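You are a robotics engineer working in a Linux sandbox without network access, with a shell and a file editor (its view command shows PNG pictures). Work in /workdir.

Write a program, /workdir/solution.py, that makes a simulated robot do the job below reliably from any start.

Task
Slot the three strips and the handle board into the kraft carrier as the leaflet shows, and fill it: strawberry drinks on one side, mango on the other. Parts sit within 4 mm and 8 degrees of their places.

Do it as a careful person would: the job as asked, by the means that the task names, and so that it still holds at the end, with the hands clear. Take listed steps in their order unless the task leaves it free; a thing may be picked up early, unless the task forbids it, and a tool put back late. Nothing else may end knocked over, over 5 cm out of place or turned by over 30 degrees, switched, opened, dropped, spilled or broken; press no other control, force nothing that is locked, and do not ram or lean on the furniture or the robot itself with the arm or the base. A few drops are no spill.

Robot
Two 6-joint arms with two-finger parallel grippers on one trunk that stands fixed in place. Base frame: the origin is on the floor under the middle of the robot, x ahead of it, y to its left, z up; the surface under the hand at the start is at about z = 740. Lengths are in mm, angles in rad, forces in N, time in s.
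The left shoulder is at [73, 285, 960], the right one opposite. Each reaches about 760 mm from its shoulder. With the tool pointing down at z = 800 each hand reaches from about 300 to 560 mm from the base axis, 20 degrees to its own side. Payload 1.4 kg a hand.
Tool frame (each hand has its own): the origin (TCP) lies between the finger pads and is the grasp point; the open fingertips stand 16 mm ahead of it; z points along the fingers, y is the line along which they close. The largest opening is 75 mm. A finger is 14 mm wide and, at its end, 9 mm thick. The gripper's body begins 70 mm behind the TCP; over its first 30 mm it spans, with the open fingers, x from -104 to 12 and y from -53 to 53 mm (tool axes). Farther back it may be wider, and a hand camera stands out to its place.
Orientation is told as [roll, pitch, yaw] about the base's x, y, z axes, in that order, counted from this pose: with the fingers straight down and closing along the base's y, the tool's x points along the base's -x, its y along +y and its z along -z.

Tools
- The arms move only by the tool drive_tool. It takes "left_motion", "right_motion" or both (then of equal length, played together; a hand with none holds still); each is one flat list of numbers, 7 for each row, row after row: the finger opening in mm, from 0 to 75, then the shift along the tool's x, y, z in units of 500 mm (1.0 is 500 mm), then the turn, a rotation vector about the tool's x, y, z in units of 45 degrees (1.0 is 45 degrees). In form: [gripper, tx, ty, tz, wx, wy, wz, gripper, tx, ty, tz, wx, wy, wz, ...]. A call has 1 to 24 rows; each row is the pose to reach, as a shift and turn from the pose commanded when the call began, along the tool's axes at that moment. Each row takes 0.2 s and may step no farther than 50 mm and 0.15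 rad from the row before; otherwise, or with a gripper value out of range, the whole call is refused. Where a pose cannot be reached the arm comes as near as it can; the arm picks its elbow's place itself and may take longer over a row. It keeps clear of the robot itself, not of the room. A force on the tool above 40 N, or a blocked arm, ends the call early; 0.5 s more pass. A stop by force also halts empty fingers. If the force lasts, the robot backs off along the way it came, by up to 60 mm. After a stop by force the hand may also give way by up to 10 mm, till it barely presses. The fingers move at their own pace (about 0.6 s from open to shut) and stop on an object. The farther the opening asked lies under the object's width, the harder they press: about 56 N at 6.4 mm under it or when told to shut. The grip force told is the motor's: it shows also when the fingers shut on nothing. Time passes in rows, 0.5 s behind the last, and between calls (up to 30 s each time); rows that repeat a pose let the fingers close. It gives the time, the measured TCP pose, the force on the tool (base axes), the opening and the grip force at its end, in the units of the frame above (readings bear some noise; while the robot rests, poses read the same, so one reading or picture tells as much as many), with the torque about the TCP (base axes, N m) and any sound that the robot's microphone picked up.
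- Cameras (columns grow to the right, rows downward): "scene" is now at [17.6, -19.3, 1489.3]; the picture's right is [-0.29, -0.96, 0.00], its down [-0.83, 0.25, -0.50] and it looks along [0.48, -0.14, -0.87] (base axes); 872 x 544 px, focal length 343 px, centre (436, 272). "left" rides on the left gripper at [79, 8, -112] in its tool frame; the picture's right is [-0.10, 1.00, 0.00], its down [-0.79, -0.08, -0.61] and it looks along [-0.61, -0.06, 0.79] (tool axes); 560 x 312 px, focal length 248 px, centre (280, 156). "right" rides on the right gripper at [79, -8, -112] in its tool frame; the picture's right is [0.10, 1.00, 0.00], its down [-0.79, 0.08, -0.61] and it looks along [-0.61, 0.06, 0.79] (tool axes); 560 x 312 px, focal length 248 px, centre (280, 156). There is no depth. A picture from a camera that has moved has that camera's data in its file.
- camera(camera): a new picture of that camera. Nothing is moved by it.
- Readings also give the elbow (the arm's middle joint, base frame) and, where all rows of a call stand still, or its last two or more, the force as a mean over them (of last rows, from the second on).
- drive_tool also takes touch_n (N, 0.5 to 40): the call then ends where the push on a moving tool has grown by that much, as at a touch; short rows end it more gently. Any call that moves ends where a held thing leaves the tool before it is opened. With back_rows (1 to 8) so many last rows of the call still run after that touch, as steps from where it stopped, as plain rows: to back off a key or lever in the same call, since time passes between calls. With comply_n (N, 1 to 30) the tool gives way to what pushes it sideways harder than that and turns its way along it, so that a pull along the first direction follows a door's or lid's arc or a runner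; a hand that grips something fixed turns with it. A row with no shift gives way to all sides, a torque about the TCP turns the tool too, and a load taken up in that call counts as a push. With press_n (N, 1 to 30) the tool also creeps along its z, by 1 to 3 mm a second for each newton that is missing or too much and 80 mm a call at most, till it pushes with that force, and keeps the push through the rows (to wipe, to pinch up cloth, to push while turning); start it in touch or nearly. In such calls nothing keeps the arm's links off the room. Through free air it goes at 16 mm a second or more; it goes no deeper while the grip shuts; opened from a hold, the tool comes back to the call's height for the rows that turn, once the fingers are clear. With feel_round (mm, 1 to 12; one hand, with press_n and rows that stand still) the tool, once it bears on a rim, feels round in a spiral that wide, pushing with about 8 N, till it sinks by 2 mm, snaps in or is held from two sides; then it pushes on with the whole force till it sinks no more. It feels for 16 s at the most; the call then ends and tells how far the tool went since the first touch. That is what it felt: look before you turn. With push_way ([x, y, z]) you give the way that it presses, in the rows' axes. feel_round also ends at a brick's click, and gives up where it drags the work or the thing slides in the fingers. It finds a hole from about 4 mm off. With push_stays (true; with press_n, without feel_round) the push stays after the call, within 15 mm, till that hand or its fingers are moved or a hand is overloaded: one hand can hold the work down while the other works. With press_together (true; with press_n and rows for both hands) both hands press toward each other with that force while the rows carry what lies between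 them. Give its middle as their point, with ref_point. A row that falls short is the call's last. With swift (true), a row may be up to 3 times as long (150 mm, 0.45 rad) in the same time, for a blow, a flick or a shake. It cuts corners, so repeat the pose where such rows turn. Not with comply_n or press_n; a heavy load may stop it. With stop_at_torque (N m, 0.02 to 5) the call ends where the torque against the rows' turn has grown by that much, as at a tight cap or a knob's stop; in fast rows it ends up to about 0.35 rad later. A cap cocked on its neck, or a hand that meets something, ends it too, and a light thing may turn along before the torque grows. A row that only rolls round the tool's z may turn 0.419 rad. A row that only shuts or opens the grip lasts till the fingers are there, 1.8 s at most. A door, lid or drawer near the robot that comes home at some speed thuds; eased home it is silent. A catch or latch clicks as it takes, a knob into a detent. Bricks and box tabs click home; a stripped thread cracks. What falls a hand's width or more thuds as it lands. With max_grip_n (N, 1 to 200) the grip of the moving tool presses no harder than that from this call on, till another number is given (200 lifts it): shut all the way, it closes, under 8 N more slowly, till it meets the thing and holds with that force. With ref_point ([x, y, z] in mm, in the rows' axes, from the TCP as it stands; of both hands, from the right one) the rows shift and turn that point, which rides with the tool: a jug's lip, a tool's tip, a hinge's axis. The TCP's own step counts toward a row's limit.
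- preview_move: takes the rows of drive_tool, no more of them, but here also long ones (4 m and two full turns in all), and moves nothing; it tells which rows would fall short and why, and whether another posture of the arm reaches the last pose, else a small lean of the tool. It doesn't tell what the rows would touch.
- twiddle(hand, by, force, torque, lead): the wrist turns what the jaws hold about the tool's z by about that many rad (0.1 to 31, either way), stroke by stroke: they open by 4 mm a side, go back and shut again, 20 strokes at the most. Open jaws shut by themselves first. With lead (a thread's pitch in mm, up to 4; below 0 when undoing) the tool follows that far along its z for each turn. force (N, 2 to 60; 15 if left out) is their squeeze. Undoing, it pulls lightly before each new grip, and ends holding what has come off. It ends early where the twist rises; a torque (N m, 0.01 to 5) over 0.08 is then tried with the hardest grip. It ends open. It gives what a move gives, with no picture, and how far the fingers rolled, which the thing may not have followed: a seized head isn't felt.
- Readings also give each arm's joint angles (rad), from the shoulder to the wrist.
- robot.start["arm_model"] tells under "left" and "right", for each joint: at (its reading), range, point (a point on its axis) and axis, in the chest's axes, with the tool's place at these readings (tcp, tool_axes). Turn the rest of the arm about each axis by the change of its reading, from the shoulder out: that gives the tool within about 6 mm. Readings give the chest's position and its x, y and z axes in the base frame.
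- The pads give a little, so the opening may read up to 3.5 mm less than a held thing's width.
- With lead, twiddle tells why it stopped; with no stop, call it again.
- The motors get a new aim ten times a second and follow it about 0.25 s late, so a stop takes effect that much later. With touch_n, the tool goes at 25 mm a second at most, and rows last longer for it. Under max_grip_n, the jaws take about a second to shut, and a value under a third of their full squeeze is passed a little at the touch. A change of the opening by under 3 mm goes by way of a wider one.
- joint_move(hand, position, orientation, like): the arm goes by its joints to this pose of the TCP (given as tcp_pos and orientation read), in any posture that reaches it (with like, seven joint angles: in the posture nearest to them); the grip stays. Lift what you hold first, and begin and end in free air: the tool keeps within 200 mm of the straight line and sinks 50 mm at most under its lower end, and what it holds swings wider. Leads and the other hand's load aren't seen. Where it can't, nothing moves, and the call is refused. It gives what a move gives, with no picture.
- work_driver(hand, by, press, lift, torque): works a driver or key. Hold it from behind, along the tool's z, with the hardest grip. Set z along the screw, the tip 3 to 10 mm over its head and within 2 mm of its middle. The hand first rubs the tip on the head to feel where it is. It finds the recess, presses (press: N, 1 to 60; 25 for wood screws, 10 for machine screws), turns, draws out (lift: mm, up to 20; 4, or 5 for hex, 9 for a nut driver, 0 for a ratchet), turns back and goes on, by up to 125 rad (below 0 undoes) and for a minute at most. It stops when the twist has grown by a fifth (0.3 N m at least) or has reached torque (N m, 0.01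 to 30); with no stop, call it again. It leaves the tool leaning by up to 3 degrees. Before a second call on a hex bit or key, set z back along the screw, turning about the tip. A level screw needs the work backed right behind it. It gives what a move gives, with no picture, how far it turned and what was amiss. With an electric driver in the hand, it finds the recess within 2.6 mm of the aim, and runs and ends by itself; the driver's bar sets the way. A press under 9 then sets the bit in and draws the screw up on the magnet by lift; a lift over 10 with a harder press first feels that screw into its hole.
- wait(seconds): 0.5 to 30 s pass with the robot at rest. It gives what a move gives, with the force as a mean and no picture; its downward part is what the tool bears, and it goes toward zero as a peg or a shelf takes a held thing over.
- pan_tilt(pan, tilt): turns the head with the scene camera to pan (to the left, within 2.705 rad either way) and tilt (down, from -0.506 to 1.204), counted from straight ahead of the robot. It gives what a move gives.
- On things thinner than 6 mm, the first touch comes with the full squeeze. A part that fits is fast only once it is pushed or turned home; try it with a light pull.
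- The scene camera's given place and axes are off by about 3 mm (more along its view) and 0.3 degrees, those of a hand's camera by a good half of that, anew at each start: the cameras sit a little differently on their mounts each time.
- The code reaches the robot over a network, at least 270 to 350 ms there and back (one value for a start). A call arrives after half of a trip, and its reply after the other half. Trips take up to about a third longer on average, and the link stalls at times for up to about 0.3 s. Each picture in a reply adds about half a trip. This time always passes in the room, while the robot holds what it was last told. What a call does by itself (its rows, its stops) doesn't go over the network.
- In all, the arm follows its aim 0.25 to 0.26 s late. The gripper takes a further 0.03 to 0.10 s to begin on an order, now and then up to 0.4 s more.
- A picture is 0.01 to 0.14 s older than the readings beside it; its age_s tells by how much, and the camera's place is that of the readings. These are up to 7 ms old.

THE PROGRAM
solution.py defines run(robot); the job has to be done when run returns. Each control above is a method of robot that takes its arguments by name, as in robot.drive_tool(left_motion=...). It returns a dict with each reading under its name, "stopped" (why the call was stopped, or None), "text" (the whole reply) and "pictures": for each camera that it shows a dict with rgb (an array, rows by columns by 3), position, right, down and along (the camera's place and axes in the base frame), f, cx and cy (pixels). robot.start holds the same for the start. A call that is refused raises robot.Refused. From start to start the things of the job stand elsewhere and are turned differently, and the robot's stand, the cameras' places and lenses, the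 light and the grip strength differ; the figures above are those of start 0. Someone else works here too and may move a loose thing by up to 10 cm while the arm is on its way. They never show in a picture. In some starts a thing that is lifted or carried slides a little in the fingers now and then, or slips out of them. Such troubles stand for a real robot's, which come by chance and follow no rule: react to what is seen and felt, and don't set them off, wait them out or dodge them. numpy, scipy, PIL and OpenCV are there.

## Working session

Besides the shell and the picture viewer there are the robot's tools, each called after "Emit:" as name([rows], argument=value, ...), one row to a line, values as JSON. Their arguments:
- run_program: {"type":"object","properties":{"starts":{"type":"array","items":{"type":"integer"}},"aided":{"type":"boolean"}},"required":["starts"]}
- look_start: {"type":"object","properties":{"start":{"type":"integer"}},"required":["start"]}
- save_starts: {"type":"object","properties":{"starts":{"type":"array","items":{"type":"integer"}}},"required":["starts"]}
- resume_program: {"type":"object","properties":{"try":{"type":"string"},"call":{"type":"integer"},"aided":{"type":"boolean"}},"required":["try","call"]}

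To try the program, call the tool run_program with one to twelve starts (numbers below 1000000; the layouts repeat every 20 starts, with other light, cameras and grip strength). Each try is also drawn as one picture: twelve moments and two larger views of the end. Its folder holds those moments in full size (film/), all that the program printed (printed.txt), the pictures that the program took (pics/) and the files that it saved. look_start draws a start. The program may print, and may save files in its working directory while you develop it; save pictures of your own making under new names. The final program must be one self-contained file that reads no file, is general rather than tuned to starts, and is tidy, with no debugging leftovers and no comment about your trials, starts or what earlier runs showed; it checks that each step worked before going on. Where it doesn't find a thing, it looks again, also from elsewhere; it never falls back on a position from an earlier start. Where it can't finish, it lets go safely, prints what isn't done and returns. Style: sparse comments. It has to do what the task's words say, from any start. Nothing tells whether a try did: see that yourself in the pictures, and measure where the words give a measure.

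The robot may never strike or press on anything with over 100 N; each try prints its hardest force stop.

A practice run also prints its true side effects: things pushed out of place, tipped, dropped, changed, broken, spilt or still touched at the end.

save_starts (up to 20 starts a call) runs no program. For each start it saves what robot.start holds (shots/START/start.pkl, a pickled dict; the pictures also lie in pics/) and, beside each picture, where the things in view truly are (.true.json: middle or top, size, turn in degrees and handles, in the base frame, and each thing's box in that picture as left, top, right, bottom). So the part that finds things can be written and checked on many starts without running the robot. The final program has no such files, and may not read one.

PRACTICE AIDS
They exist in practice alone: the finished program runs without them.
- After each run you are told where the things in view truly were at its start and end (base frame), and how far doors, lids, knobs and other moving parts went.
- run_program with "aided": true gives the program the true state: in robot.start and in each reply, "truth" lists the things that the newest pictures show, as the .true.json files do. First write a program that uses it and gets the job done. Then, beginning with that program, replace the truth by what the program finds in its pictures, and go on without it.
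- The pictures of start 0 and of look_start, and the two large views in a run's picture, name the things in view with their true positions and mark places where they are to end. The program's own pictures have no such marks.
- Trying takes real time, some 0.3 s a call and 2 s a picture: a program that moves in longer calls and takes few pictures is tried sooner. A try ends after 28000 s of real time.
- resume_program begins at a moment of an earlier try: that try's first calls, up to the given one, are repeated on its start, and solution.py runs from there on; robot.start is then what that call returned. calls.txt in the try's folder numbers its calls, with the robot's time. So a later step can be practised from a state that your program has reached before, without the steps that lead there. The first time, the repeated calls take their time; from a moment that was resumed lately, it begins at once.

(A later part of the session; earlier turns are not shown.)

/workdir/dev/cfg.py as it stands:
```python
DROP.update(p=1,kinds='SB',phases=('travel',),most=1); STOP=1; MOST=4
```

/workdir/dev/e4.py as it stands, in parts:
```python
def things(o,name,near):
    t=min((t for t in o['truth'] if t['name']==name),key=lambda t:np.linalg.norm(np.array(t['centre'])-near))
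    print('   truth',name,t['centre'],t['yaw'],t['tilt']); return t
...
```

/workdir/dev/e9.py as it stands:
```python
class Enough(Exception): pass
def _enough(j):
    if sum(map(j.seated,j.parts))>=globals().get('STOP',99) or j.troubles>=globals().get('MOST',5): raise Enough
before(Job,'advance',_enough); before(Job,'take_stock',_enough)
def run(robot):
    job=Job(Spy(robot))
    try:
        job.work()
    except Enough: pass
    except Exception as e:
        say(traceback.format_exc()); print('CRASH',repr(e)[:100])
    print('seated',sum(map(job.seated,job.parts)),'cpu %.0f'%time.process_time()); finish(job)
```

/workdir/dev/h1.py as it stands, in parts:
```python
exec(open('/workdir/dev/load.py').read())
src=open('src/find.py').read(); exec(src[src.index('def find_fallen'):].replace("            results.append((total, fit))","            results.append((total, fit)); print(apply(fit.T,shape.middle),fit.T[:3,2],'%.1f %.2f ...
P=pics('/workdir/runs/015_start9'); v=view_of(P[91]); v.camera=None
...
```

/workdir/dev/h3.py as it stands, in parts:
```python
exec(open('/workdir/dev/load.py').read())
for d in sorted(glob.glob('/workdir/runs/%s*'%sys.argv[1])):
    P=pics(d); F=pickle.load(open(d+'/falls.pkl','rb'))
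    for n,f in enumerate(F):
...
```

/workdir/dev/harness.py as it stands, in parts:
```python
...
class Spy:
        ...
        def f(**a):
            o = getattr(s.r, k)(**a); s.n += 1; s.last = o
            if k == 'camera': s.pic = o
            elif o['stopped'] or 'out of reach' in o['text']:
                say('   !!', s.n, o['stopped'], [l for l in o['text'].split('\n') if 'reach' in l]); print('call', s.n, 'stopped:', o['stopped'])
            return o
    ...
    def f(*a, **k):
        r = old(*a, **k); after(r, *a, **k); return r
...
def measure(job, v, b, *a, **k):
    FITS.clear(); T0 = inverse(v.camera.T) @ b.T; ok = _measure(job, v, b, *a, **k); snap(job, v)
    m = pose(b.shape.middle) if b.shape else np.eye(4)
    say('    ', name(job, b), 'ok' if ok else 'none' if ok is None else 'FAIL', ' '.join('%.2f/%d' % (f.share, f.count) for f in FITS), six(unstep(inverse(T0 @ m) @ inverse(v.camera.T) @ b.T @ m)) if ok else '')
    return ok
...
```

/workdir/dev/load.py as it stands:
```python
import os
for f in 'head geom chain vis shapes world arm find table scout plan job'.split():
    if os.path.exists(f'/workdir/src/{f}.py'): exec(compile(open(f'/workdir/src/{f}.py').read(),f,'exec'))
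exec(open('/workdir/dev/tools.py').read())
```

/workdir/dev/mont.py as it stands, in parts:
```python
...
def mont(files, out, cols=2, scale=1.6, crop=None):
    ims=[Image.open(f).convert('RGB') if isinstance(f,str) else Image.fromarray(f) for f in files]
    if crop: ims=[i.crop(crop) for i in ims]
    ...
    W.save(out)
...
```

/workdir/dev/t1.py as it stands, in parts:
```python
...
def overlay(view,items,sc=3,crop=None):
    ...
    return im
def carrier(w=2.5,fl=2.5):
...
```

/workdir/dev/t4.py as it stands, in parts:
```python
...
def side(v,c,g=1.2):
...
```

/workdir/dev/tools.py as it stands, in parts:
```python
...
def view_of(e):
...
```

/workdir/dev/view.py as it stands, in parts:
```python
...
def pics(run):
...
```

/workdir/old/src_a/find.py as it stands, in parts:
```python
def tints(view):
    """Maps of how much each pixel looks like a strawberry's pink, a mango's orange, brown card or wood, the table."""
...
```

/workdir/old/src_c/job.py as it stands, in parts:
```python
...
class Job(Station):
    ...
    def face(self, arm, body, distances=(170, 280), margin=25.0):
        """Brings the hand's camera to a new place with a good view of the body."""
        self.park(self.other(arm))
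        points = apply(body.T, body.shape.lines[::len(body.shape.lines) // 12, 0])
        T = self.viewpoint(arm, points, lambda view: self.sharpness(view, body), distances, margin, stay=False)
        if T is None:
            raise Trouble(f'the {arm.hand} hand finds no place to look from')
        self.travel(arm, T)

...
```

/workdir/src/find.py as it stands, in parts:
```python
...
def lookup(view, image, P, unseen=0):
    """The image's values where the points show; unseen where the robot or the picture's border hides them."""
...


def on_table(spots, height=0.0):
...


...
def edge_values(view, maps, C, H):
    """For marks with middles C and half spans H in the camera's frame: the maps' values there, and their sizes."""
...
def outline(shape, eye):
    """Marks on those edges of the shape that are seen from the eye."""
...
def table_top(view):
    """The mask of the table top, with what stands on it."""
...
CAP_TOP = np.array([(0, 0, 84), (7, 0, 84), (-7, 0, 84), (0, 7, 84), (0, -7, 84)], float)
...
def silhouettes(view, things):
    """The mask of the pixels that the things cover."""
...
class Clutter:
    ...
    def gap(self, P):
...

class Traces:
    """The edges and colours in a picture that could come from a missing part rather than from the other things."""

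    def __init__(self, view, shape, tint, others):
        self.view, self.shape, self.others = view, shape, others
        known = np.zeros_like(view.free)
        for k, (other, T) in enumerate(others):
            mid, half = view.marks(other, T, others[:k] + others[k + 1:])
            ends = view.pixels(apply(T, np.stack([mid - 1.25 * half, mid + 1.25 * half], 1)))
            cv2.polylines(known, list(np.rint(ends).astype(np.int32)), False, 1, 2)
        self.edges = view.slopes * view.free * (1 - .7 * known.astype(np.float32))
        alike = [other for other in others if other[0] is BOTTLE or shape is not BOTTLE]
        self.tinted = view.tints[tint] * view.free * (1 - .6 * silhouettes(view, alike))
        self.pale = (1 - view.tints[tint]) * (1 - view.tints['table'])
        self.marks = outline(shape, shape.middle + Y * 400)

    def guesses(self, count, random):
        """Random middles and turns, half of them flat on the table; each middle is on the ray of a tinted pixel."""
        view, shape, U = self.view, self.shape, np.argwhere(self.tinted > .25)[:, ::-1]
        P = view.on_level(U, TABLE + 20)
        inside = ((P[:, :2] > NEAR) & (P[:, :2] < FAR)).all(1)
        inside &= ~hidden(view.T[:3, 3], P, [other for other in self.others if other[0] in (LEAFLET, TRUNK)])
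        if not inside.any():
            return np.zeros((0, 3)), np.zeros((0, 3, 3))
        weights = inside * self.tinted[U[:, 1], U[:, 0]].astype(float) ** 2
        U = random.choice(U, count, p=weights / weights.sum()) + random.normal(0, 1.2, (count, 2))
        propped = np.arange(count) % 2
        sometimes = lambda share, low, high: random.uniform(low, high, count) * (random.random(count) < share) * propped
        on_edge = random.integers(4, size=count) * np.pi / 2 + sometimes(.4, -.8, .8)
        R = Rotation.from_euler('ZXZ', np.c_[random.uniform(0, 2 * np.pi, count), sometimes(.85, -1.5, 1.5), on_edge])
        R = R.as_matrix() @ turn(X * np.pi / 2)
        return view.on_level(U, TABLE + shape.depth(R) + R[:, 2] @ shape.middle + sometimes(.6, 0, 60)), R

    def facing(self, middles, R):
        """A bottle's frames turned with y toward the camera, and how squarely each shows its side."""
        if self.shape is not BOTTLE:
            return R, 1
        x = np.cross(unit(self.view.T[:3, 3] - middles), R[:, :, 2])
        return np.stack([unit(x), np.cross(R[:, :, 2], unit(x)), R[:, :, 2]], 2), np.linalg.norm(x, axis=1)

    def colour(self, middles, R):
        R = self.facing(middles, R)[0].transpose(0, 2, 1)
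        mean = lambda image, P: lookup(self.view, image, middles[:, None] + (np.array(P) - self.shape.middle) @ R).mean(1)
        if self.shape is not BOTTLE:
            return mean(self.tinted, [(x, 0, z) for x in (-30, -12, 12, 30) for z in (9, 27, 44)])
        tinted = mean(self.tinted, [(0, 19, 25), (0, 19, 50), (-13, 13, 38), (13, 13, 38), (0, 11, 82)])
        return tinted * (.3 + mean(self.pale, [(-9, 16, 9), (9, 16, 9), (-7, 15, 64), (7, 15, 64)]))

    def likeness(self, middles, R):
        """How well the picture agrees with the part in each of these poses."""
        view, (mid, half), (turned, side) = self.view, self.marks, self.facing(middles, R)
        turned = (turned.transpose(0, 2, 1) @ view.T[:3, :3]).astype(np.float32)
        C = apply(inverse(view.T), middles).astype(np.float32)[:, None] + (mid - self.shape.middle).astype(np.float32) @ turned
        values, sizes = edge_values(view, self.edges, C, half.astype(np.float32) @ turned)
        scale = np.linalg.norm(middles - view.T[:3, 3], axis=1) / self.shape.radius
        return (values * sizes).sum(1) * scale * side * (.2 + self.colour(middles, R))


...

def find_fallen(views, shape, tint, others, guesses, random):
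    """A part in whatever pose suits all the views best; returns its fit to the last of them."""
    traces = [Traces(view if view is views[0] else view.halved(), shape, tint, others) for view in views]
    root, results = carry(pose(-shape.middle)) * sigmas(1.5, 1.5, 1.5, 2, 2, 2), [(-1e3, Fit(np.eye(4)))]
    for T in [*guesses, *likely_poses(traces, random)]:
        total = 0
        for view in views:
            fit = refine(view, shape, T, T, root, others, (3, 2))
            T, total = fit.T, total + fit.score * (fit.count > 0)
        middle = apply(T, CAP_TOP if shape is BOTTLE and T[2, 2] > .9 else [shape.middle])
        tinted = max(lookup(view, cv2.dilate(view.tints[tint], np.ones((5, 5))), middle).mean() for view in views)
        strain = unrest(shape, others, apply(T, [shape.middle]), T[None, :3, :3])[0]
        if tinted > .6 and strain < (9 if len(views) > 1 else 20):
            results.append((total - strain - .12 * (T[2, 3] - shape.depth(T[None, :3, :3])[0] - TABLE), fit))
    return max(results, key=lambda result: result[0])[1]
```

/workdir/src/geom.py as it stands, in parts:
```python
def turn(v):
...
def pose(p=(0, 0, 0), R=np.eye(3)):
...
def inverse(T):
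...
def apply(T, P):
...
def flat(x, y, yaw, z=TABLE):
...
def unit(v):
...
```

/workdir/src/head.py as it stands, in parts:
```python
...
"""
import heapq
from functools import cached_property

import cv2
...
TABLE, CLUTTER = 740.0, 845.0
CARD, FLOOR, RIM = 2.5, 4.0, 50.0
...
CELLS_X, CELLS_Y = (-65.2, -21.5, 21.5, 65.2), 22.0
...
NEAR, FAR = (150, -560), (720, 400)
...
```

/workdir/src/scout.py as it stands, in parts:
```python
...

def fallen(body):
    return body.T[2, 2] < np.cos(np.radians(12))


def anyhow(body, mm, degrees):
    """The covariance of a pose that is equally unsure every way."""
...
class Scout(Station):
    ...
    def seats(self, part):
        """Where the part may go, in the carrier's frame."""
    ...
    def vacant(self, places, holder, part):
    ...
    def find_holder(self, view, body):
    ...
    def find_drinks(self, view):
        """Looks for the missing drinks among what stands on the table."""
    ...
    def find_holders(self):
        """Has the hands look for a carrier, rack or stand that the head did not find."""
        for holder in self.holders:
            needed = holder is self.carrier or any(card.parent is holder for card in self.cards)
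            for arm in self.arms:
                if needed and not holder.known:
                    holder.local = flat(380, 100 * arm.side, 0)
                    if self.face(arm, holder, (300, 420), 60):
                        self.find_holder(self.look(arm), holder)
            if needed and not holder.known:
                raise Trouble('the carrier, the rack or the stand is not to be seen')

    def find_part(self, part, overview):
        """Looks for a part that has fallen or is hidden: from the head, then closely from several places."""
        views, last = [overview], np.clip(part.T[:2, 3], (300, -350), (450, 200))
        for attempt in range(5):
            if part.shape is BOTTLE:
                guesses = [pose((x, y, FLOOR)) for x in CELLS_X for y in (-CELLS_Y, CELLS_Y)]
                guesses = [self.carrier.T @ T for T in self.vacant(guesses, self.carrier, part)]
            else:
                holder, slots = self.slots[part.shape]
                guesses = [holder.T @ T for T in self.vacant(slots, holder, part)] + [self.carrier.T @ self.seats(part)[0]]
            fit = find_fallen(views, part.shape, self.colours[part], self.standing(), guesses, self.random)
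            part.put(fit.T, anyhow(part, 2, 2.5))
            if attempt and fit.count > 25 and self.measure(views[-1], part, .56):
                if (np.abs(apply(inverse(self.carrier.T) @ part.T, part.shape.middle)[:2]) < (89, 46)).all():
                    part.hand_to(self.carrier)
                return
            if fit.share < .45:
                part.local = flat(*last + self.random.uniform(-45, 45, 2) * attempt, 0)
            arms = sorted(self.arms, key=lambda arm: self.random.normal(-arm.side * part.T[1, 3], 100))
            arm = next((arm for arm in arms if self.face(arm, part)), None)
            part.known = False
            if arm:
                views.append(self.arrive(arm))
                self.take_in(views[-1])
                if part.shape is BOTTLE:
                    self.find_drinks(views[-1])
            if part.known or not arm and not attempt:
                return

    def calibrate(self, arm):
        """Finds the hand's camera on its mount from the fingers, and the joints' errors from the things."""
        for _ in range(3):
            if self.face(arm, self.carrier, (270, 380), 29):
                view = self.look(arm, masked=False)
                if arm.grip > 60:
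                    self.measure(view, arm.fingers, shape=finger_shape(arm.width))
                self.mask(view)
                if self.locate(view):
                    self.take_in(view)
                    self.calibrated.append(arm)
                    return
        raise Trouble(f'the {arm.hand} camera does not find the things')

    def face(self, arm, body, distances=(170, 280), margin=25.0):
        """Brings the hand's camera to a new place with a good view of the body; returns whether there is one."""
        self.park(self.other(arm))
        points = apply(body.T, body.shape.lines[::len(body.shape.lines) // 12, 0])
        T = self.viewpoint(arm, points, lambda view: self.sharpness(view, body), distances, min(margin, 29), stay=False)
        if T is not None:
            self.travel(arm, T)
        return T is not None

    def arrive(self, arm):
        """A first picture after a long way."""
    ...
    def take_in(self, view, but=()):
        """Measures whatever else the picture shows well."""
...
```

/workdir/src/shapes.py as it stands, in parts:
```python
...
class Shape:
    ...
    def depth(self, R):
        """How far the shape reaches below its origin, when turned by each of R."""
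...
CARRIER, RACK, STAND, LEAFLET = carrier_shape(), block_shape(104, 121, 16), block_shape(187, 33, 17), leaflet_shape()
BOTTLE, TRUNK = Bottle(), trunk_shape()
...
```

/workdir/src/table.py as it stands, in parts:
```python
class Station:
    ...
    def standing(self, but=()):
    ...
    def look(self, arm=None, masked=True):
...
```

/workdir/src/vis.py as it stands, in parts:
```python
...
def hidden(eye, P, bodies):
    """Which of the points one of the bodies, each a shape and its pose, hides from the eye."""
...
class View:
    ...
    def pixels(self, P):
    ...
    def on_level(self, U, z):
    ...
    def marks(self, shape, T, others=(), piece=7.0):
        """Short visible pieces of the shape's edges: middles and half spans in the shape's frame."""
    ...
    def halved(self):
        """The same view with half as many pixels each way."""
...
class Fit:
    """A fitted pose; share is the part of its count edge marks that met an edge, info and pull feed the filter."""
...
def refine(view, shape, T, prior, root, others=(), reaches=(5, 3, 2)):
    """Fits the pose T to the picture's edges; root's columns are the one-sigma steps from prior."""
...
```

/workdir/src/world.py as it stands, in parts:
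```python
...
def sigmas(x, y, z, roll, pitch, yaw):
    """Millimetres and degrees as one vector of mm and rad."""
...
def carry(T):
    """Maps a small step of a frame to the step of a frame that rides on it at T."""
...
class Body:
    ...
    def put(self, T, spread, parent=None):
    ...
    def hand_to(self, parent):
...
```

View /workdir/tmp/a.png

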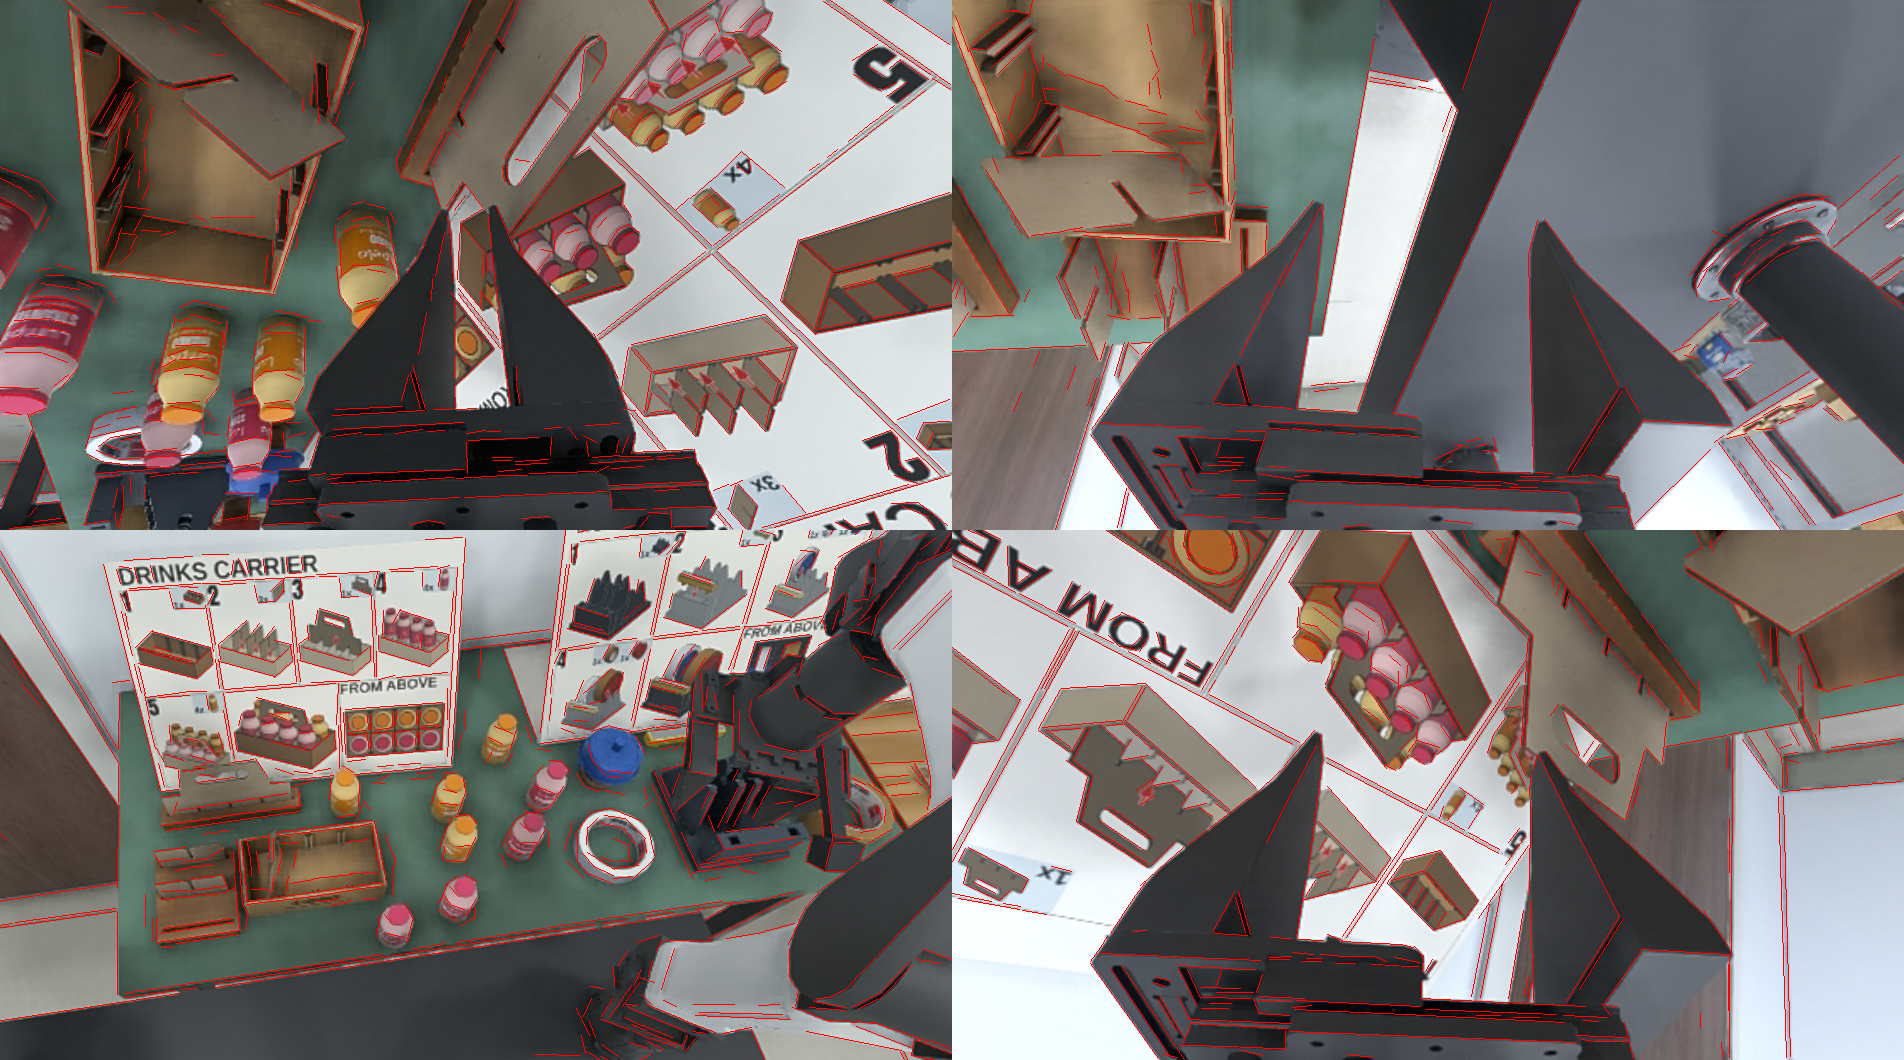

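```bash
cd /workdir; python - <<'E'
s=open('src/find.py').read()
s=s[:s.index('class Traces:')]
s+='''class Traces:
    """The edges and colours in a picture that could come from a missing part rather than from the other things."""

    def __init__(self, view, shape, tint, others):
        self.sharp, self.view = view, view.halved() if view.T[2, 3] < TABLE + 450 else view
        self.shape, self.others, view = shape, others, self.view
        self.known = np.zeros(view.free.shape, np.float32)
        for k, (other, T) in enumerate(others):
            mid, half = view.marks(other, T, others[:k] + others[k + 1:])
            ends = view.pixels(apply(T, np.stack([mid - 1.25 * half, mid + 1.25 * half], 1)))
            cv2.polylines(self.known, list(np.rint(ends).astype(np.int32)), False, 1, 2)
        self.edges = view.slopes * view.free * (1 - .7 * self.known)
        alike = [other for other in others if other[0] is BOTTLE or shape is not BOTTLE]
        self.tinted = view.tints[tint] * view.free * (1 - .5 * silhouettes(view, alike))
        self.pale = (1 - view.tints[tint]) * (1 - view.tints['table'])
        self.marks = outline(shape, shape.middle + Y * 400)

    def in_reach(self, P):
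        leaflets = [other for other in self.others if other[0] is LEAFLET]
        return ((P[:, :2] > NEAR) & (P[:, :2] < FAR)).all(1) & ~hidden(self.view.T[:3, 3], P, leaflets)

    def scattered(self, count, random, propped):
        """Random middles and turns, flat on the table or propped; each middle is on the ray of a tinted pixel."""
        view, shape, U = self.view, self.shape, np.argwhere(self.tinted > .25)[:, ::-1]
        weights = self.in_reach(view.on_level(U, TABLE + 20)) * self.tinted[U[:, 1], U[:, 0]].astype(float) ** 2
        if not weights.any():
            return None
        U = random.choice(U, count, p=weights / weights.sum()) + random.normal(0, 1.2, (count, 2))
        sometimes = lambda share, low, high: random.uniform(low, high, count) * (random.random(count) < share) * propped
        on_edge = random.integers(4, size=count) * np.pi / 2 + sometimes(.4, -.8, .8)
        R = Rotation.from_euler('ZXZ', np.c_[random.uniform(0, 2 * np.pi, count), sometimes(.85, -1.5, 1.5), on_edge])
        R = R.as_matrix() @ turn(X * np.pi / 2)
        return view.on_level(U, TABLE + shape.depth(R) + R[:, 2] @ shape.middle + sometimes(.6, 0, 60)), R

    @cached_property
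    def corners(self):
        """Where two unexplained straight edges meet round a tinted wedge: the rays there and to their far ends."""
        view, tone = self.sharp, cv2.GaussianBlur(self.sharp.tone, (0, 0), .7)
        detector = cv2.createLineSegmentDetector(cv2.LSD_REFINE_STD, 1.0, .6, 1.0)
        lines = [detector.detect(np.clip(image, 0, 255).astype(np.uint8))[0]
                 for image in (.75 * tone.mean(2), 128 + 1.2 * (tone[..., 0] - tone[..., 2]))]
        lines = np.vstack([np.zeros((0, 2, 2))] + [found.reshape(-1, 2, 2) for found in lines if found is not None])
        at = lambda image, U: lookup(self.view, image, view.T[:3, 3] + 100 * view.rays(U))
        fresh = np.mean([at(1 - self.known, lines[:, 0] + t * (lines[:, 1] - lines[:, 0])) for t in (.1, .3, .5, .7, .9)], 0)
        size = np.linalg.norm(lines[:, 1] - lines[:, 0], axis=1) * fresh
        keep = (size > 5) & self.in_reach(view.on_level(lines.mean(1), TABLE + 50))
        lines, size = np.vstack([lines[keep], lines[keep, ::-1]]), np.tile(np.minimum(size[keep], 40), 2)
        i, j = np.nonzero(np.linalg.norm(lines[:, None, 0] - lines[:, 0], axis=2) < 30)
        way, cross = unit(lines[:, 1] - lines[:, 0]), lambda a, b: a[:, 0] * b[:, 1] - a[:, 1] * b[:, 0]
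        sine, shift = cross(way[i], way[j]), lines[j, 0] - lines[i, 0]
        back = np.c_[cross(way[j], shift), cross(way[i], shift)] / np.maximum(sine, .3)[:, None]
        U = lines[i, 0] - back[:, :1] * way[i]
        weights = (sine > .3) * (back > -3).all(1) * size[i] * size[j] * np.exp(-np.abs(back).sum(1) / 8)
        weights *= at(self.tinted, U + 5 * (way[i] + way[j])) > .2
        return np.stack([view.rays(end) for end in (U, lines[i, 1], lines[j, 1])], 1), weights

    def cornered(self, count, random):
        """Random middles and turns of a card that has one of its corners at a corner of the picture."""
        rays, weights = self.corners
        if not weights.any():
            return None
        rays, coin = random.choice(rays, count, p=weights / weights.sum()), lambda: random.random((count, 1)) < .5
        ray, ends = rays[:, 0], np.where(coin()[..., None], rays[:, 1:], rays[:, :0:-1]).transpose(1, 0, 2)
        first, second = unit(ends - ray * (ends * ray).sum(2, keepdims=True))
        slope = np.tan(random.uniform(-1.35, 1.35, (count, 1)))
        first, second = unit(first + slope * ray), unit(second - (first * second).sum(1, keepdims=True) / slope * ray)
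        swap, top = coin(), coin()
        x, z = np.where(swap, first, second), np.where(swap, second, first) * np.where(top, -1, 1)
        height = TABLE + random.uniform(0, 60 + self.shape.radius, (count, 1)) * random.random((count, 1)) ** .5
        corner = self.view.T[:3, 3] + ray * (height - self.view.T[2, 3]) / np.minimum(ray[:, 2:], -.1)
        middles = corner + self.shape.lines[..., 0].max() * x + (self.shape.middle[2] - 54 * top) * z
        return middles, np.stack([x, np.cross(z, x), z], 2)

    def facing(self, middles, R):
        """The turns, a bottle's with y toward the camera, and how squarely each shows its side."""
        toward = unit(self.view.T[:3, 3] - middles)
        if self.shape is not BOTTLE:
            return R, np.minimum(.4 + 1.5 * np.abs((toward * R[:, :, 1]).sum(1)), 1)
        x = np.cross(toward, R[:, :, 2])
        return np.stack([unit(x), np.cross(R[:, :, 2], unit(x)), R[:, :, 2]], 2), np.linalg.norm(x, axis=1)

    def colour(self, middles, R):
        R = self.facing(middles, R)[0].transpose(0, 2, 1)
        mean = lambda image, P: lookup(self.view, image, middles[:, None] + (np.array(P) - self.shape.middle) @ R).mean(1)
        if self.shape is not BOTTLE:
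            end = self.shape.lines[..., 0].max() - 9
            return mean(self.tinted, [(x, 0, z) for x in (-end, -12, 12, end) for z in (9, 27, 45)])
        tinted = mean(self.tinted, [(0, 19, 25), (0, 19, 50), (-13, 13, 38), (13, 13, 38), (0, 11, 82)])
        return tinted * (.3 + mean(self.pale, [(-9, 16, 9), (9, 16, 9), (-7, 15, 64), (7, 15, 64)]))

    def likeness(self, middles, R):
        """How well the picture agrees with the part in each of these poses."""
        view, (mid, half), (turned, side) = self.view, self.marks, self.facing(middles, R)
        turned = (turned.transpose(0, 2, 1) @ view.T[:3, :3]).astype(np.float32)
        C = apply(inverse(view.T), middles).astype(np.float32)[:, None] + (mid - self.shape.middle).astype(np.float32) @ turned
        values, sizes = edge_values(view, self.edges, C, half.astype(np.float32) @ turned)
        scale = np.linalg.norm(middles - view.T[:3, 3], axis=1) / self.shape.radius
        return (values * sizes).sum(1) * scale * side * (.2 + self.colour(middles, R))


def unrest(shape, others, middles, R):
    """By how many mm each pose cuts into the table or a thing, or is off the table with nothing to lean on."""
    balls = shape.balls[::1 if shape is BOTTLE else 2]
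    P = (middles[:, None] + (balls[:, :3] - shape.middle) @ R.transpose(0, 2, 1)).reshape(-1, 3)
    room = np.full(len(P), 30.0)
    for other, T in others:
        near = np.abs(apply(inverse(T), P) - other.box[0]) < other.box[1] + 30
        near = near[:, 0] & near[:, 1] & near[:, 2]
        room[near] = np.minimum(room[near], gap(other, T, P[near]))
    room = room.reshape(len(middles), -1)
    inside, room = 1.5 * np.maximum((room == 0).sum(1) - 4, 0), room.min(1) - balls[0, 3]
    height = middles[:, 2] - R[:, 2] @ shape.middle - shape.depth(R) - TABLE
    slant = 30 * (np.abs(R[:, 2, 2]) if shape is BOTTLE else np.hypot(R[:, 0, 1], R[:, 1, 1]))
    loose = np.minimum(np.abs(height) + slant, room)
    return np.maximum(-height - 2, 0) + np.maximum(-room - 5, 0) + inside + np.maximum(loose - 4, 0)


def likely_poses(traces, random):
    """Poses of the missing part over the table top that suit all the pictures, each from another hill of the score."""
    shape, others, overview, found = traces[0].shape, traces[0].others, traces[0].view, []
    top = table_top(overview)

    def score(p, R):
        there = lookup(overview, top, on_table(p[:, :2]), 1) * traces[0].in_reach(p)
        return there * sum(each.likeness(p, R) for each in traces[:1] + traces[1:][-2:]) * np.exp(-.04 * unrest(shape, others, p, R))

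    for each in traces[:1] + traces[1:][-2:]:
        batches = [each.scattered(30000, random, False)]
        batches += [each.scattered(30000, random, True) if shape is BOTTLE else each.cornered(30000, random) for _ in range(2)]
        for p, R in filter(None, batches):
            keep = np.argsort(-each.colour(p, R))[:5000 if shape is BOTTLE else 15000]
            keep = keep[np.argsort(-each.likeness(p[keep], R[keep]))[:2000]]
            keep = keep[np.argsort(-score(p[keep], R[keep]))[:30]]
            found += zip(p[keep], R[keep])
    if not found:
        return []
    p, R = map(np.array, zip(*found))
    for sigma in np.geomspace(3.5, .8, 7):
        steps = random.normal(0, sigma, (len(p), 30, 6)) * (np.arange(30) > 0)[:, None]
        p = (p[:, None] + steps[..., :3]).reshape(-1, 3)
        R = (turn(steps[..., 3:].reshape(-1, 3) / shape.radius).reshape(-1, 30, 3, 3) @ R[:, None]).reshape(-1, 3, 3)
        values = score(p, R)
        best = values.reshape(-1, 30).argmax(1) + np.arange(0, len(p), 30)
        p, R, values = p[best], R[best], values[best]
    poses = []
    while len(poses) < 12 and values.max() > 0:
        i = values.argmax()
        poses.append(pose(p[i] - R[i] @ shape.middle, R[i]))
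        values[(np.linalg.norm(p - p[i], axis=1) < 12) & (R[:, :, 2] @ R[i, :, 2] > .92)] = 0
    return poses


def find_fallen(views, shape, tint, others, guesses, random):
    """A part in whatever pose suits all the views best; returns its fit to the last of them."""
    traces = [Traces(view, shape, tint, others) for view in views]
    root, results = carry(pose(-shape.middle)) * sigmas(1.5, 1.5, 1.5, 2, 2, 2), [(-1e3, Fit(np.eye(4)))]
    for T in [*guesses, *likely_poses(traces, random)]:
        total = 0
        for view in views:
            fit = refine(view, shape, T, T, root, others, (3, 2))
            T, total = fit.T, total + fit.score * (fit.count > 0)
        middle = apply(T, CAP_TOP if shape is BOTTLE and T[2, 2] > .9 else [shape.middle])
        tinted = max(lookup(view, cv2.dilate(view.tints[tint], np.ones((5, 5))), middle).mean() for view in views)
        strain = unrest(shape, others, apply(T, [shape.middle]), T[None, :3, :3])[0]
        if tinted > .6 and strain < (9 if len(views) > 1 else 20):
            results.append((total - strain - .12 * (T[2, 3] - shape.depth(T[None, :3, :3])[0] - TABLE), fit))
    return max(results, key=lambda result: result[0])[1]
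'''
open('src/find.py','w').write(s)
E
cat > dev/h4.py <<'E'
exec(open('/workdir/dev/load.py').read())
d=glob.glob('/workdir/runs/%s*'%sys.argv[1])[0]; P=pics(d); f=pickle.load(open(d+'/falls.pkl','rb'))[int(sys.argv[2])]; ims=[]
sh=globals()[f['shape']]; others=[(globals()[k],T) for k,T in f['others']]
src=open('src/find.py').read(); exec(src[src.index('def find_fallen'):].replace("        if tinted > .6","        print('   ',apply(T,shape.middle).round(),T[:3,2],'tot %.1f %.2f/%d strain %.1f tint %.1f'%(total,fit.share,fit.count,strain,tinted),[round(t.likeness(apply(T,[shape.middle]),T[None,:3,:3])[0],2) for t in traces])\n        if tinted > .6") if 'v' in os.environ else '')
for looks in sys.argv[3:]:
    views=[view_of(P[int(i)]) for i in looks.split(',')]; t0=time.time()
    fit=find_fallen(views,sh,f['tint'],others,f['guesses'],np.random.default_rng(0)); print(looks,apply(fit.T,sh.middle).round(),'%.2f/%d'%(fit.share,fit.count),'%.0fs'%(time.time()-t0))
    v=views[-1]; ims.append(overlay(v,[(sh,fit.T)],1.1 if v.hand!='scene' else 616/872,1.4))
mont(ims,'/workdir/tmp/a.png',3,1)
E
v=1 python dev/h4.py 025 0 6,8 | cut -c1-170;  python dev/h4.py 025 0 6 6,8 6,18 6,10 6,8,18 6,7,8
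```

```text
    [266. 134. 771.] [ 0.01 -0.    1.  ] tot -3.3 0.00/0 strain 6.0 tint 1.0 [np.float64(63.74), np.float64(0.0)]
    [317.  25. 771.] [0.01 0.05 1.  ] tot -11.3 0.17/74 strain 0.0 tint 1.0 [np.float64(25.99), np.float64(28.28)]
    [340.  27. 776.] [0.74 0.08 0.67] tot 6.0 0.32/73 strain 0.0 tint 1.0 [np.float64(173.65), np.float64(42.69)]
    [315.   3. 786.] [ 0.92 -0.37  0.16] tot -1.0 0.28/63 strain 0.0 tint 1.0 [np.float64(179.06), np.float64(22.77)]
    [336.  32. 778.] [ 0.91 -0.39  0.15] tot -5.5 0.18/53 strain 0.0 tint 1.0 [np.float64(166.09), np.float64(26.3)]
    [347.  23. 771.] [0.37 0.11 0.92] tot 4.4 0.29/65 strain 0.0 tint 1.0 [np.float64(136.96), np.float64(27.73)]
    [313. -86. 747.] [-0.13  0.99  0.06] tot -5.6 0.19/50 strain 3.0 tint 1.0 [np.float64(90.76), np.float64(20.28)]
    [421.  70. 784.] [-0.11  0.99  0.13] tot -2.6 0.30/64 strain 0.0 tint 1.0 [np.float64(110.58), np.float64(28.89)]
    [341.  -0. 739.] [-0.82  0.58 -0.03] tot -7.8 0.22/66 strain 0.8 tint 1.0 [np.float64(138.22), np.float64(22.87)]
    [331.   1. 766.] [-0.87  0.44 -0.23] tot 2.7 0.37/68 strain 1.0 tint 1.0 [np.float64(109.15), np.float64(44.29)]
    [350.   8. 779.] [ 0.69  0.65 -0.31] tot -6.5 0.25/53 strain 0.0 tint 1.0 [np.float64(117.48), np.float64(12.13)]
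    [336.  -1. 752.] [-0.86  0.49 -0.16] tot -14.4 0.15/81 strain 0.0 tint 1.0 [np.float64(103.68), np.float64(16.86)]
    [353. 240. 820.] [-0.24  0.85  0.48] tot -3.1 0.00/0 strain 24.0 tint 1.0 [np.float64(347.88), np.float64(0.0)]
    [352. -63. 746.] [ 0.11 -0.98  0.14] tot -7.5 0.21/52 strain 0.0 tint 1.0 [np.float64(88.28), np.float64(49.73)]
6,8 [340.  27. 776.] 0.32/73 7s
6 [317.  24. 771.] 0.29/15 3s
6,8 [340.  27. 776.] 0.32/73 5s
6,18 [301. 123. 767.] 0.51/51 5s
6,10 [487. -20. 807.] 0.36/71 8s
6,8,18 [299. 117. 773.] 0.61/36 9s
6,7,8 [330.  -1. 796.] 0.49/68 10s
```

```bash
cd /workdir; python - <<'E'
def sub(p,a,b,n=1):
    s=open(p).read(); assert s.count(a)>=1,(p,a); open(p,'w').write(s.replace(a,b))
sub('src/find.py','''        scale = np.linalg.norm(middles - view.T[:3, 3], axis=1) / self.shape.radius
        return (values * sizes).sum(1) * scale * side *''','''        return (values * sizes).sum(1) * side *''')
E
v=1 python dev/h4.py 025 0 6,8 | sed 's/np.float64//g' | cut -c1-170;  python dev/h4.py 025 0 6 6,8 6,18 6,10 6,8,18 6,7,8
```

```text
    [266. 134. 771.] [ 0.01 -0.    1.  ] tot -3.3 0.00/0 strain 6.0 tint 1.0 [(4.21), (0.0)]
    [317.  25. 771.] [0.01 0.05 1.  ] tot -11.3 0.17/74 strain 0.0 tint 1.0 [(1.7), (6.22)]
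    [318.  32. 793.] [-0.55  0.04  0.83] tot 43.6 0.71/97 strain 0.0 tint 1.0 [(4.26), (19.62)]
    [338.  28. 774.] [ 0.74 -0.    0.67] tot 3.9 0.32/66 strain 1.5 tint 1.0 [(9.52), (8.27)]
    [344.  32. 781.] [ 0.8  -0.6   0.08] tot -8.6 0.22/72 strain 0.0 tint 1.0 [(6.8), (9.45)]
    [318.  30. 790.] [ 0.53 -0.02 -0.85] tot 34.6 0.65/89 strain 0.0 tint 1.0 [(4.17), (13.37)]
    [321.  -0. 788.] [ 0.86 -0.34  0.37] tot 7.3 0.44/33 strain 0.0 tint 1.0 [(8.91), (8.13)]
    [414.  65. 796.] [ 0.03  1.   -0.09] tot 7.1 0.38/82 strain 0.0 tint 1.0 [(9.02), (6.64)]
    [313.  -8. 803.] [ 0.06 -0.99 -0.08] tot 12.4 0.42/90 strain 0.3 tint 1.0 [(3.36), (10.99)]
    [331.   2. 768.] [-0.86  0.46 -0.21] tot 3.0 0.37/68 strain 0.0 tint 1.0 [(4.83), (8.78)]
    [346.   9. 779.] [ 0.78  0.58 -0.24] tot -4.2 0.24/52 strain 0.0 tint 1.0 [(7.4), (7.66)]
    [344.  26. 776.] [0.42 0.21 0.88] tot 5.2 0.34/70 strain 0.0 tint 1.0 [(7.08), (7.8)]
    [313. -10. 795.] [-0.01 -0.05 -1.  ] tot -2.3 0.30/91 strain 0.0 tint 1.0 [(2.33), (11.9)]
    [348.  28. 787.] [0.71 0.   0.71] tot 9.1 0.40/92 strain 0.0 tint 1.0 [(3.51), (11.45)]
6,8 [318.  32. 793.] 0.71/97 7s
6 [317.  24. 771.] 0.29/15 3s
6,8 [318.  32. 793.] 0.71/97 6s
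6,18 [314.  32. 802.] 0.48/95 5s
6,10 [478.  -3. 800.] 0.41/78 7s
6,8,18 [317.  35. 797.] 0.53/87 7s
6,7,8 [318.  32. 794.] 0.82/99 9s
```

View /workdir/tmp/a.png

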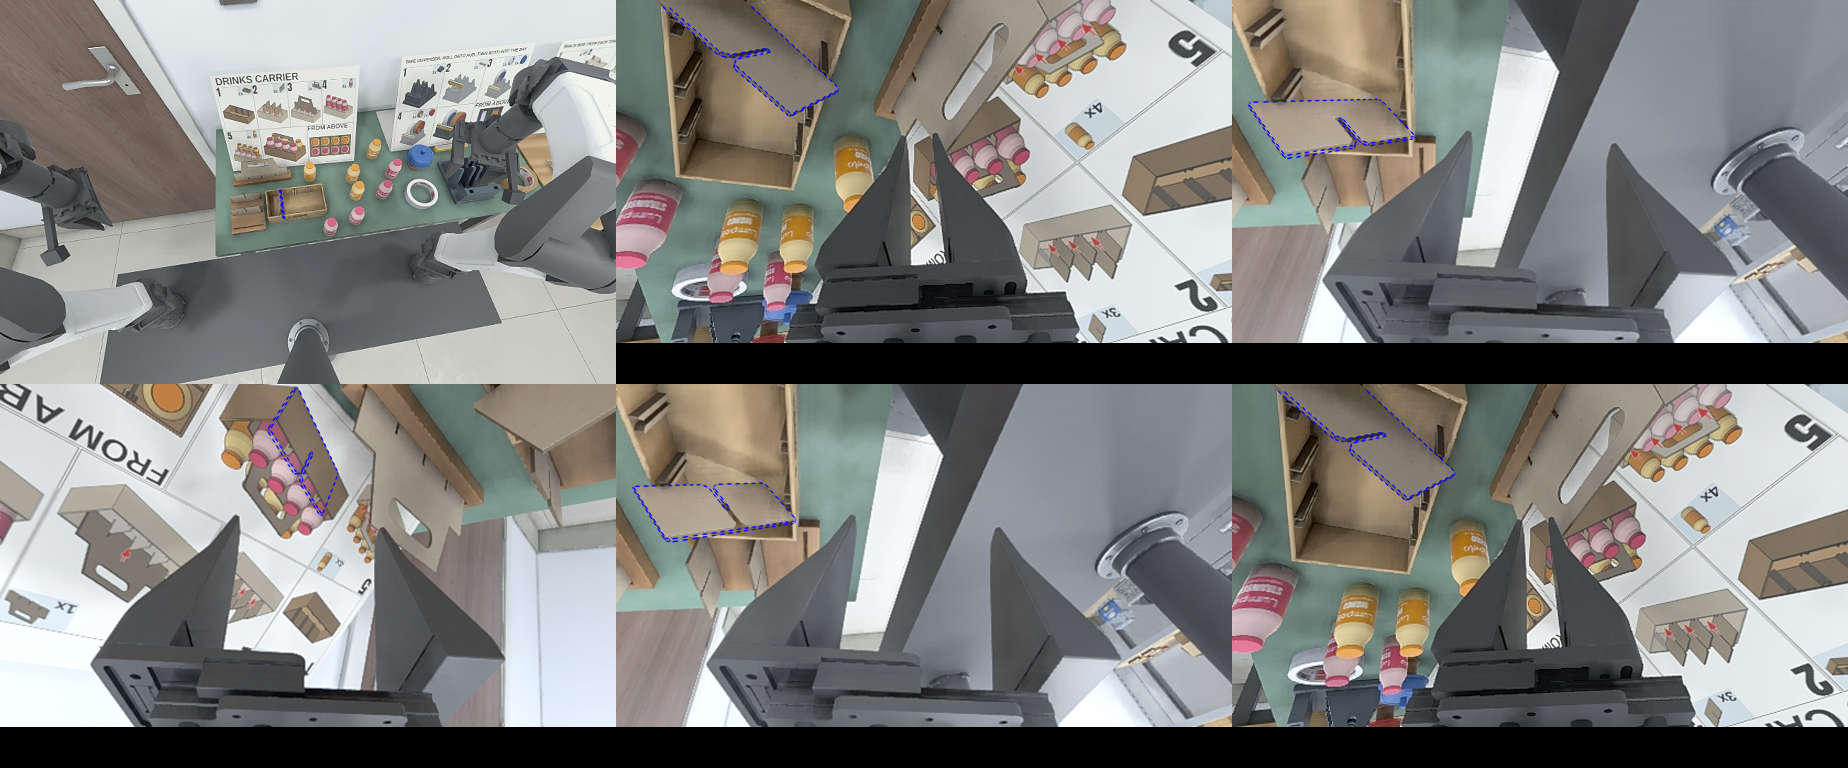

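```bash
cd /workdir; python - <<'E'
def sub(p,a,b,n=1):
    s=open(p).read(); assert s.count(a)>=1,(p,a); open(p,'w').write(s.replace(a,b))
s=open('src/find.py').read()
s=s[:s.index('def find_fallen(')]+'''def find_fallen(views, shape, tint, others, guesses, random):
    """A part in whatever pose suits all the views best; returns its fit to the last of them."""
    root = carry(pose(-shape.middle)) * sigmas(1.5, 1.5, 1.5, 2, 2, 2)
    tints = [cv2.dilate(view.tints[tint], np.ones((5, 5))) for view in views]

    def judged(T):
        total = 0
        for view in views:
            fit = refine(view, shape, T, T, root, others, (3, 2))
            T, total = fit.T, total + fit.score * (fit.count > 0)
        spot = apply(T, CAP_TOP if shape is BOTTLE and T[2, 2] > .9 else [shape.middle])
        tinted = max(lookup(view, image, spot).mean() for view, image in zip(views, tints))
        strain = unrest(shape, others, apply(T, [shape.middle]), T[None, :3, :3])[0]
        if tinted < .6 or strain > (9 if len(views) > 1 else 20):
            return -1e3, Fit(T)
        return total - strain - .12 * (T[2, 3] - shape.depth(T[None, :3, :3])[0] - TABLE), fit

    poses = [*guesses, *likely_poses([Traces(view, shape, tint, others) for view in views], random)]
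    results = sorted(map(judged, poses), key=lambda result: -result[0])[:3]
    reverse = pose(shape.middle, turn(Y * np.pi)) @ pose(-shape.middle)
    results += [judged(T) for _, fit in results for T in (fit.T, fit.T @ reverse)]
    return max(results, key=lambda result: result[0], default=(0, Fit(np.eye(4))))[1]
'''
open('src/find.py','w').write(s)
s=open('src/scout.py').read()
a=s.index('    def find_part('); b=s.index('    def calibrate(')
s=s[:a]+'''    def usual_places(self, part):
        """The vacant slots and cells that a part may have dropped into."""
        if part.shape is BOTTLE:
            cells = [pose((x, y, FLOOR)) for x in CELLS_X for y in (-CELLS_Y, CELLS_Y)]
            return [self.carrier.T @ T for T in self.vacant(cells, self.carrier, part)]
        holder, slots = self.slots[part.shape]
        return [holder.T @ T for T in self.vacant(slots, holder, part)] + [self.carrier.T @ self.seats(part)[0]]

    def find_part(self, part, overview):
        """Looks for a part that has fallen or is hidden: from the head, then closely from several places."""
        last = np.clip(part.T[:2, 3], (270, -380), (480, 220))
        regions = [flat(*last, np.pi / 2), self.carrier.T, *(flat(*last + self.random.uniform(-90, 90, 2), 1) for _ in range(2))]
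        views, guesses, aim = [overview], self.usual_places(part), np.zeros(3)
        while len(views) < 8:
            fit = find_fallen(views, part.shape, self.colours[part], self.standing(), guesses, self.random)
            part.put(fit.T, anyhow(part, 2, 2.5))
            middle = apply(fit.T, part.shape.middle)
            aimed, plain = np.linalg.norm(middle - aim) < 30, fit.share > .75 and fit.count > 50
            if len(views) > 1 and (aimed or plain) and fit.count > 25 and self.measure(views[-1], part, .56):
                if (np.abs(apply(inverse(self.carrier.T), middle)[:2]) < (89, 46)).all():
                    part.hand_to(self.carrier)
                return
            if fit.share > .45 and not aimed:
                target, aim, guesses = part, middle, guesses + [fit.T]
            else:
                part.known, target = False, Region(CARRIER, regions.pop(0)) if regions else None
            arms = sorted(self.arms, key=lambda arm: self.random.normal(-arm.side * target.T[1, 3], 100)) if target else []
            arm = next((arm for arm in arms if self.face(arm, target, (190, 310))), None)
            part.known = False
            if arm:
                views.append(self.arrive(arm))
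                self.take_in(views[-1])
                if part.shape is BOTTLE:
                    self.find_drinks(views[-1])
            if part.known or not target:
                return

'''+s[b:]
s=s.replace('''                if needed and not holder.known:
                    holder.local = flat(380, 100 * arm.side, 0)
                    if self.face(arm, holder, (300, 420), 60):
                        self.find_holder(self.look(arm), holder)
''','''                if needed and not holder.known and self.face(arm, Region(CARRIER, flat(380, 100 * arm.side, 0)), (300, 420)):
                    self.find_holder(self.look(arm), holder)
''')
s=s.replace("\n\ndef fallen(body):","Region = namedtuple('Region', 'shape T')\n\n\ndef fallen(body):",1)
s=s.replace("distances, min(margin, 29), stay=False","distances, margin, stay=False")
open('src/scout.py','w').write(s)
sub('src/head.py','import heapq\n','import heapq\nfrom collections import namedtuple\n')
E
head -12 src/scout.py; python dev/h4.py 025 0 6,18 6,8,18;  ./mk.sh dev/harness.py dev/drop.py dev/cfg.py dev/e9.py
```

```text
ON_TABLE, UPRIGHT = spread_of(8, 8, .2, .1, .1, 4), spread_of(8, 8, .2, .1, .1, .01)
NUDGED, SHOVED, SHOVED_ROUND = spread_of(1, 1, 0, 0, 0, .6), spread_of(8, 8, 0, 0, 0, 4), spread_of(8, 8, 0, 0, 0, 0)
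Region = namedtuple('Region', 'shape T')


def fallen(body):
    return body.T[2, 2] < np.cos(np.radians(12))


def anyhow(body, mm, degrees):
6,18 [314.  31. 801.] 0.56/90 7s
6,8,18 [317.  35. 796.] 0.65/93 11s
```

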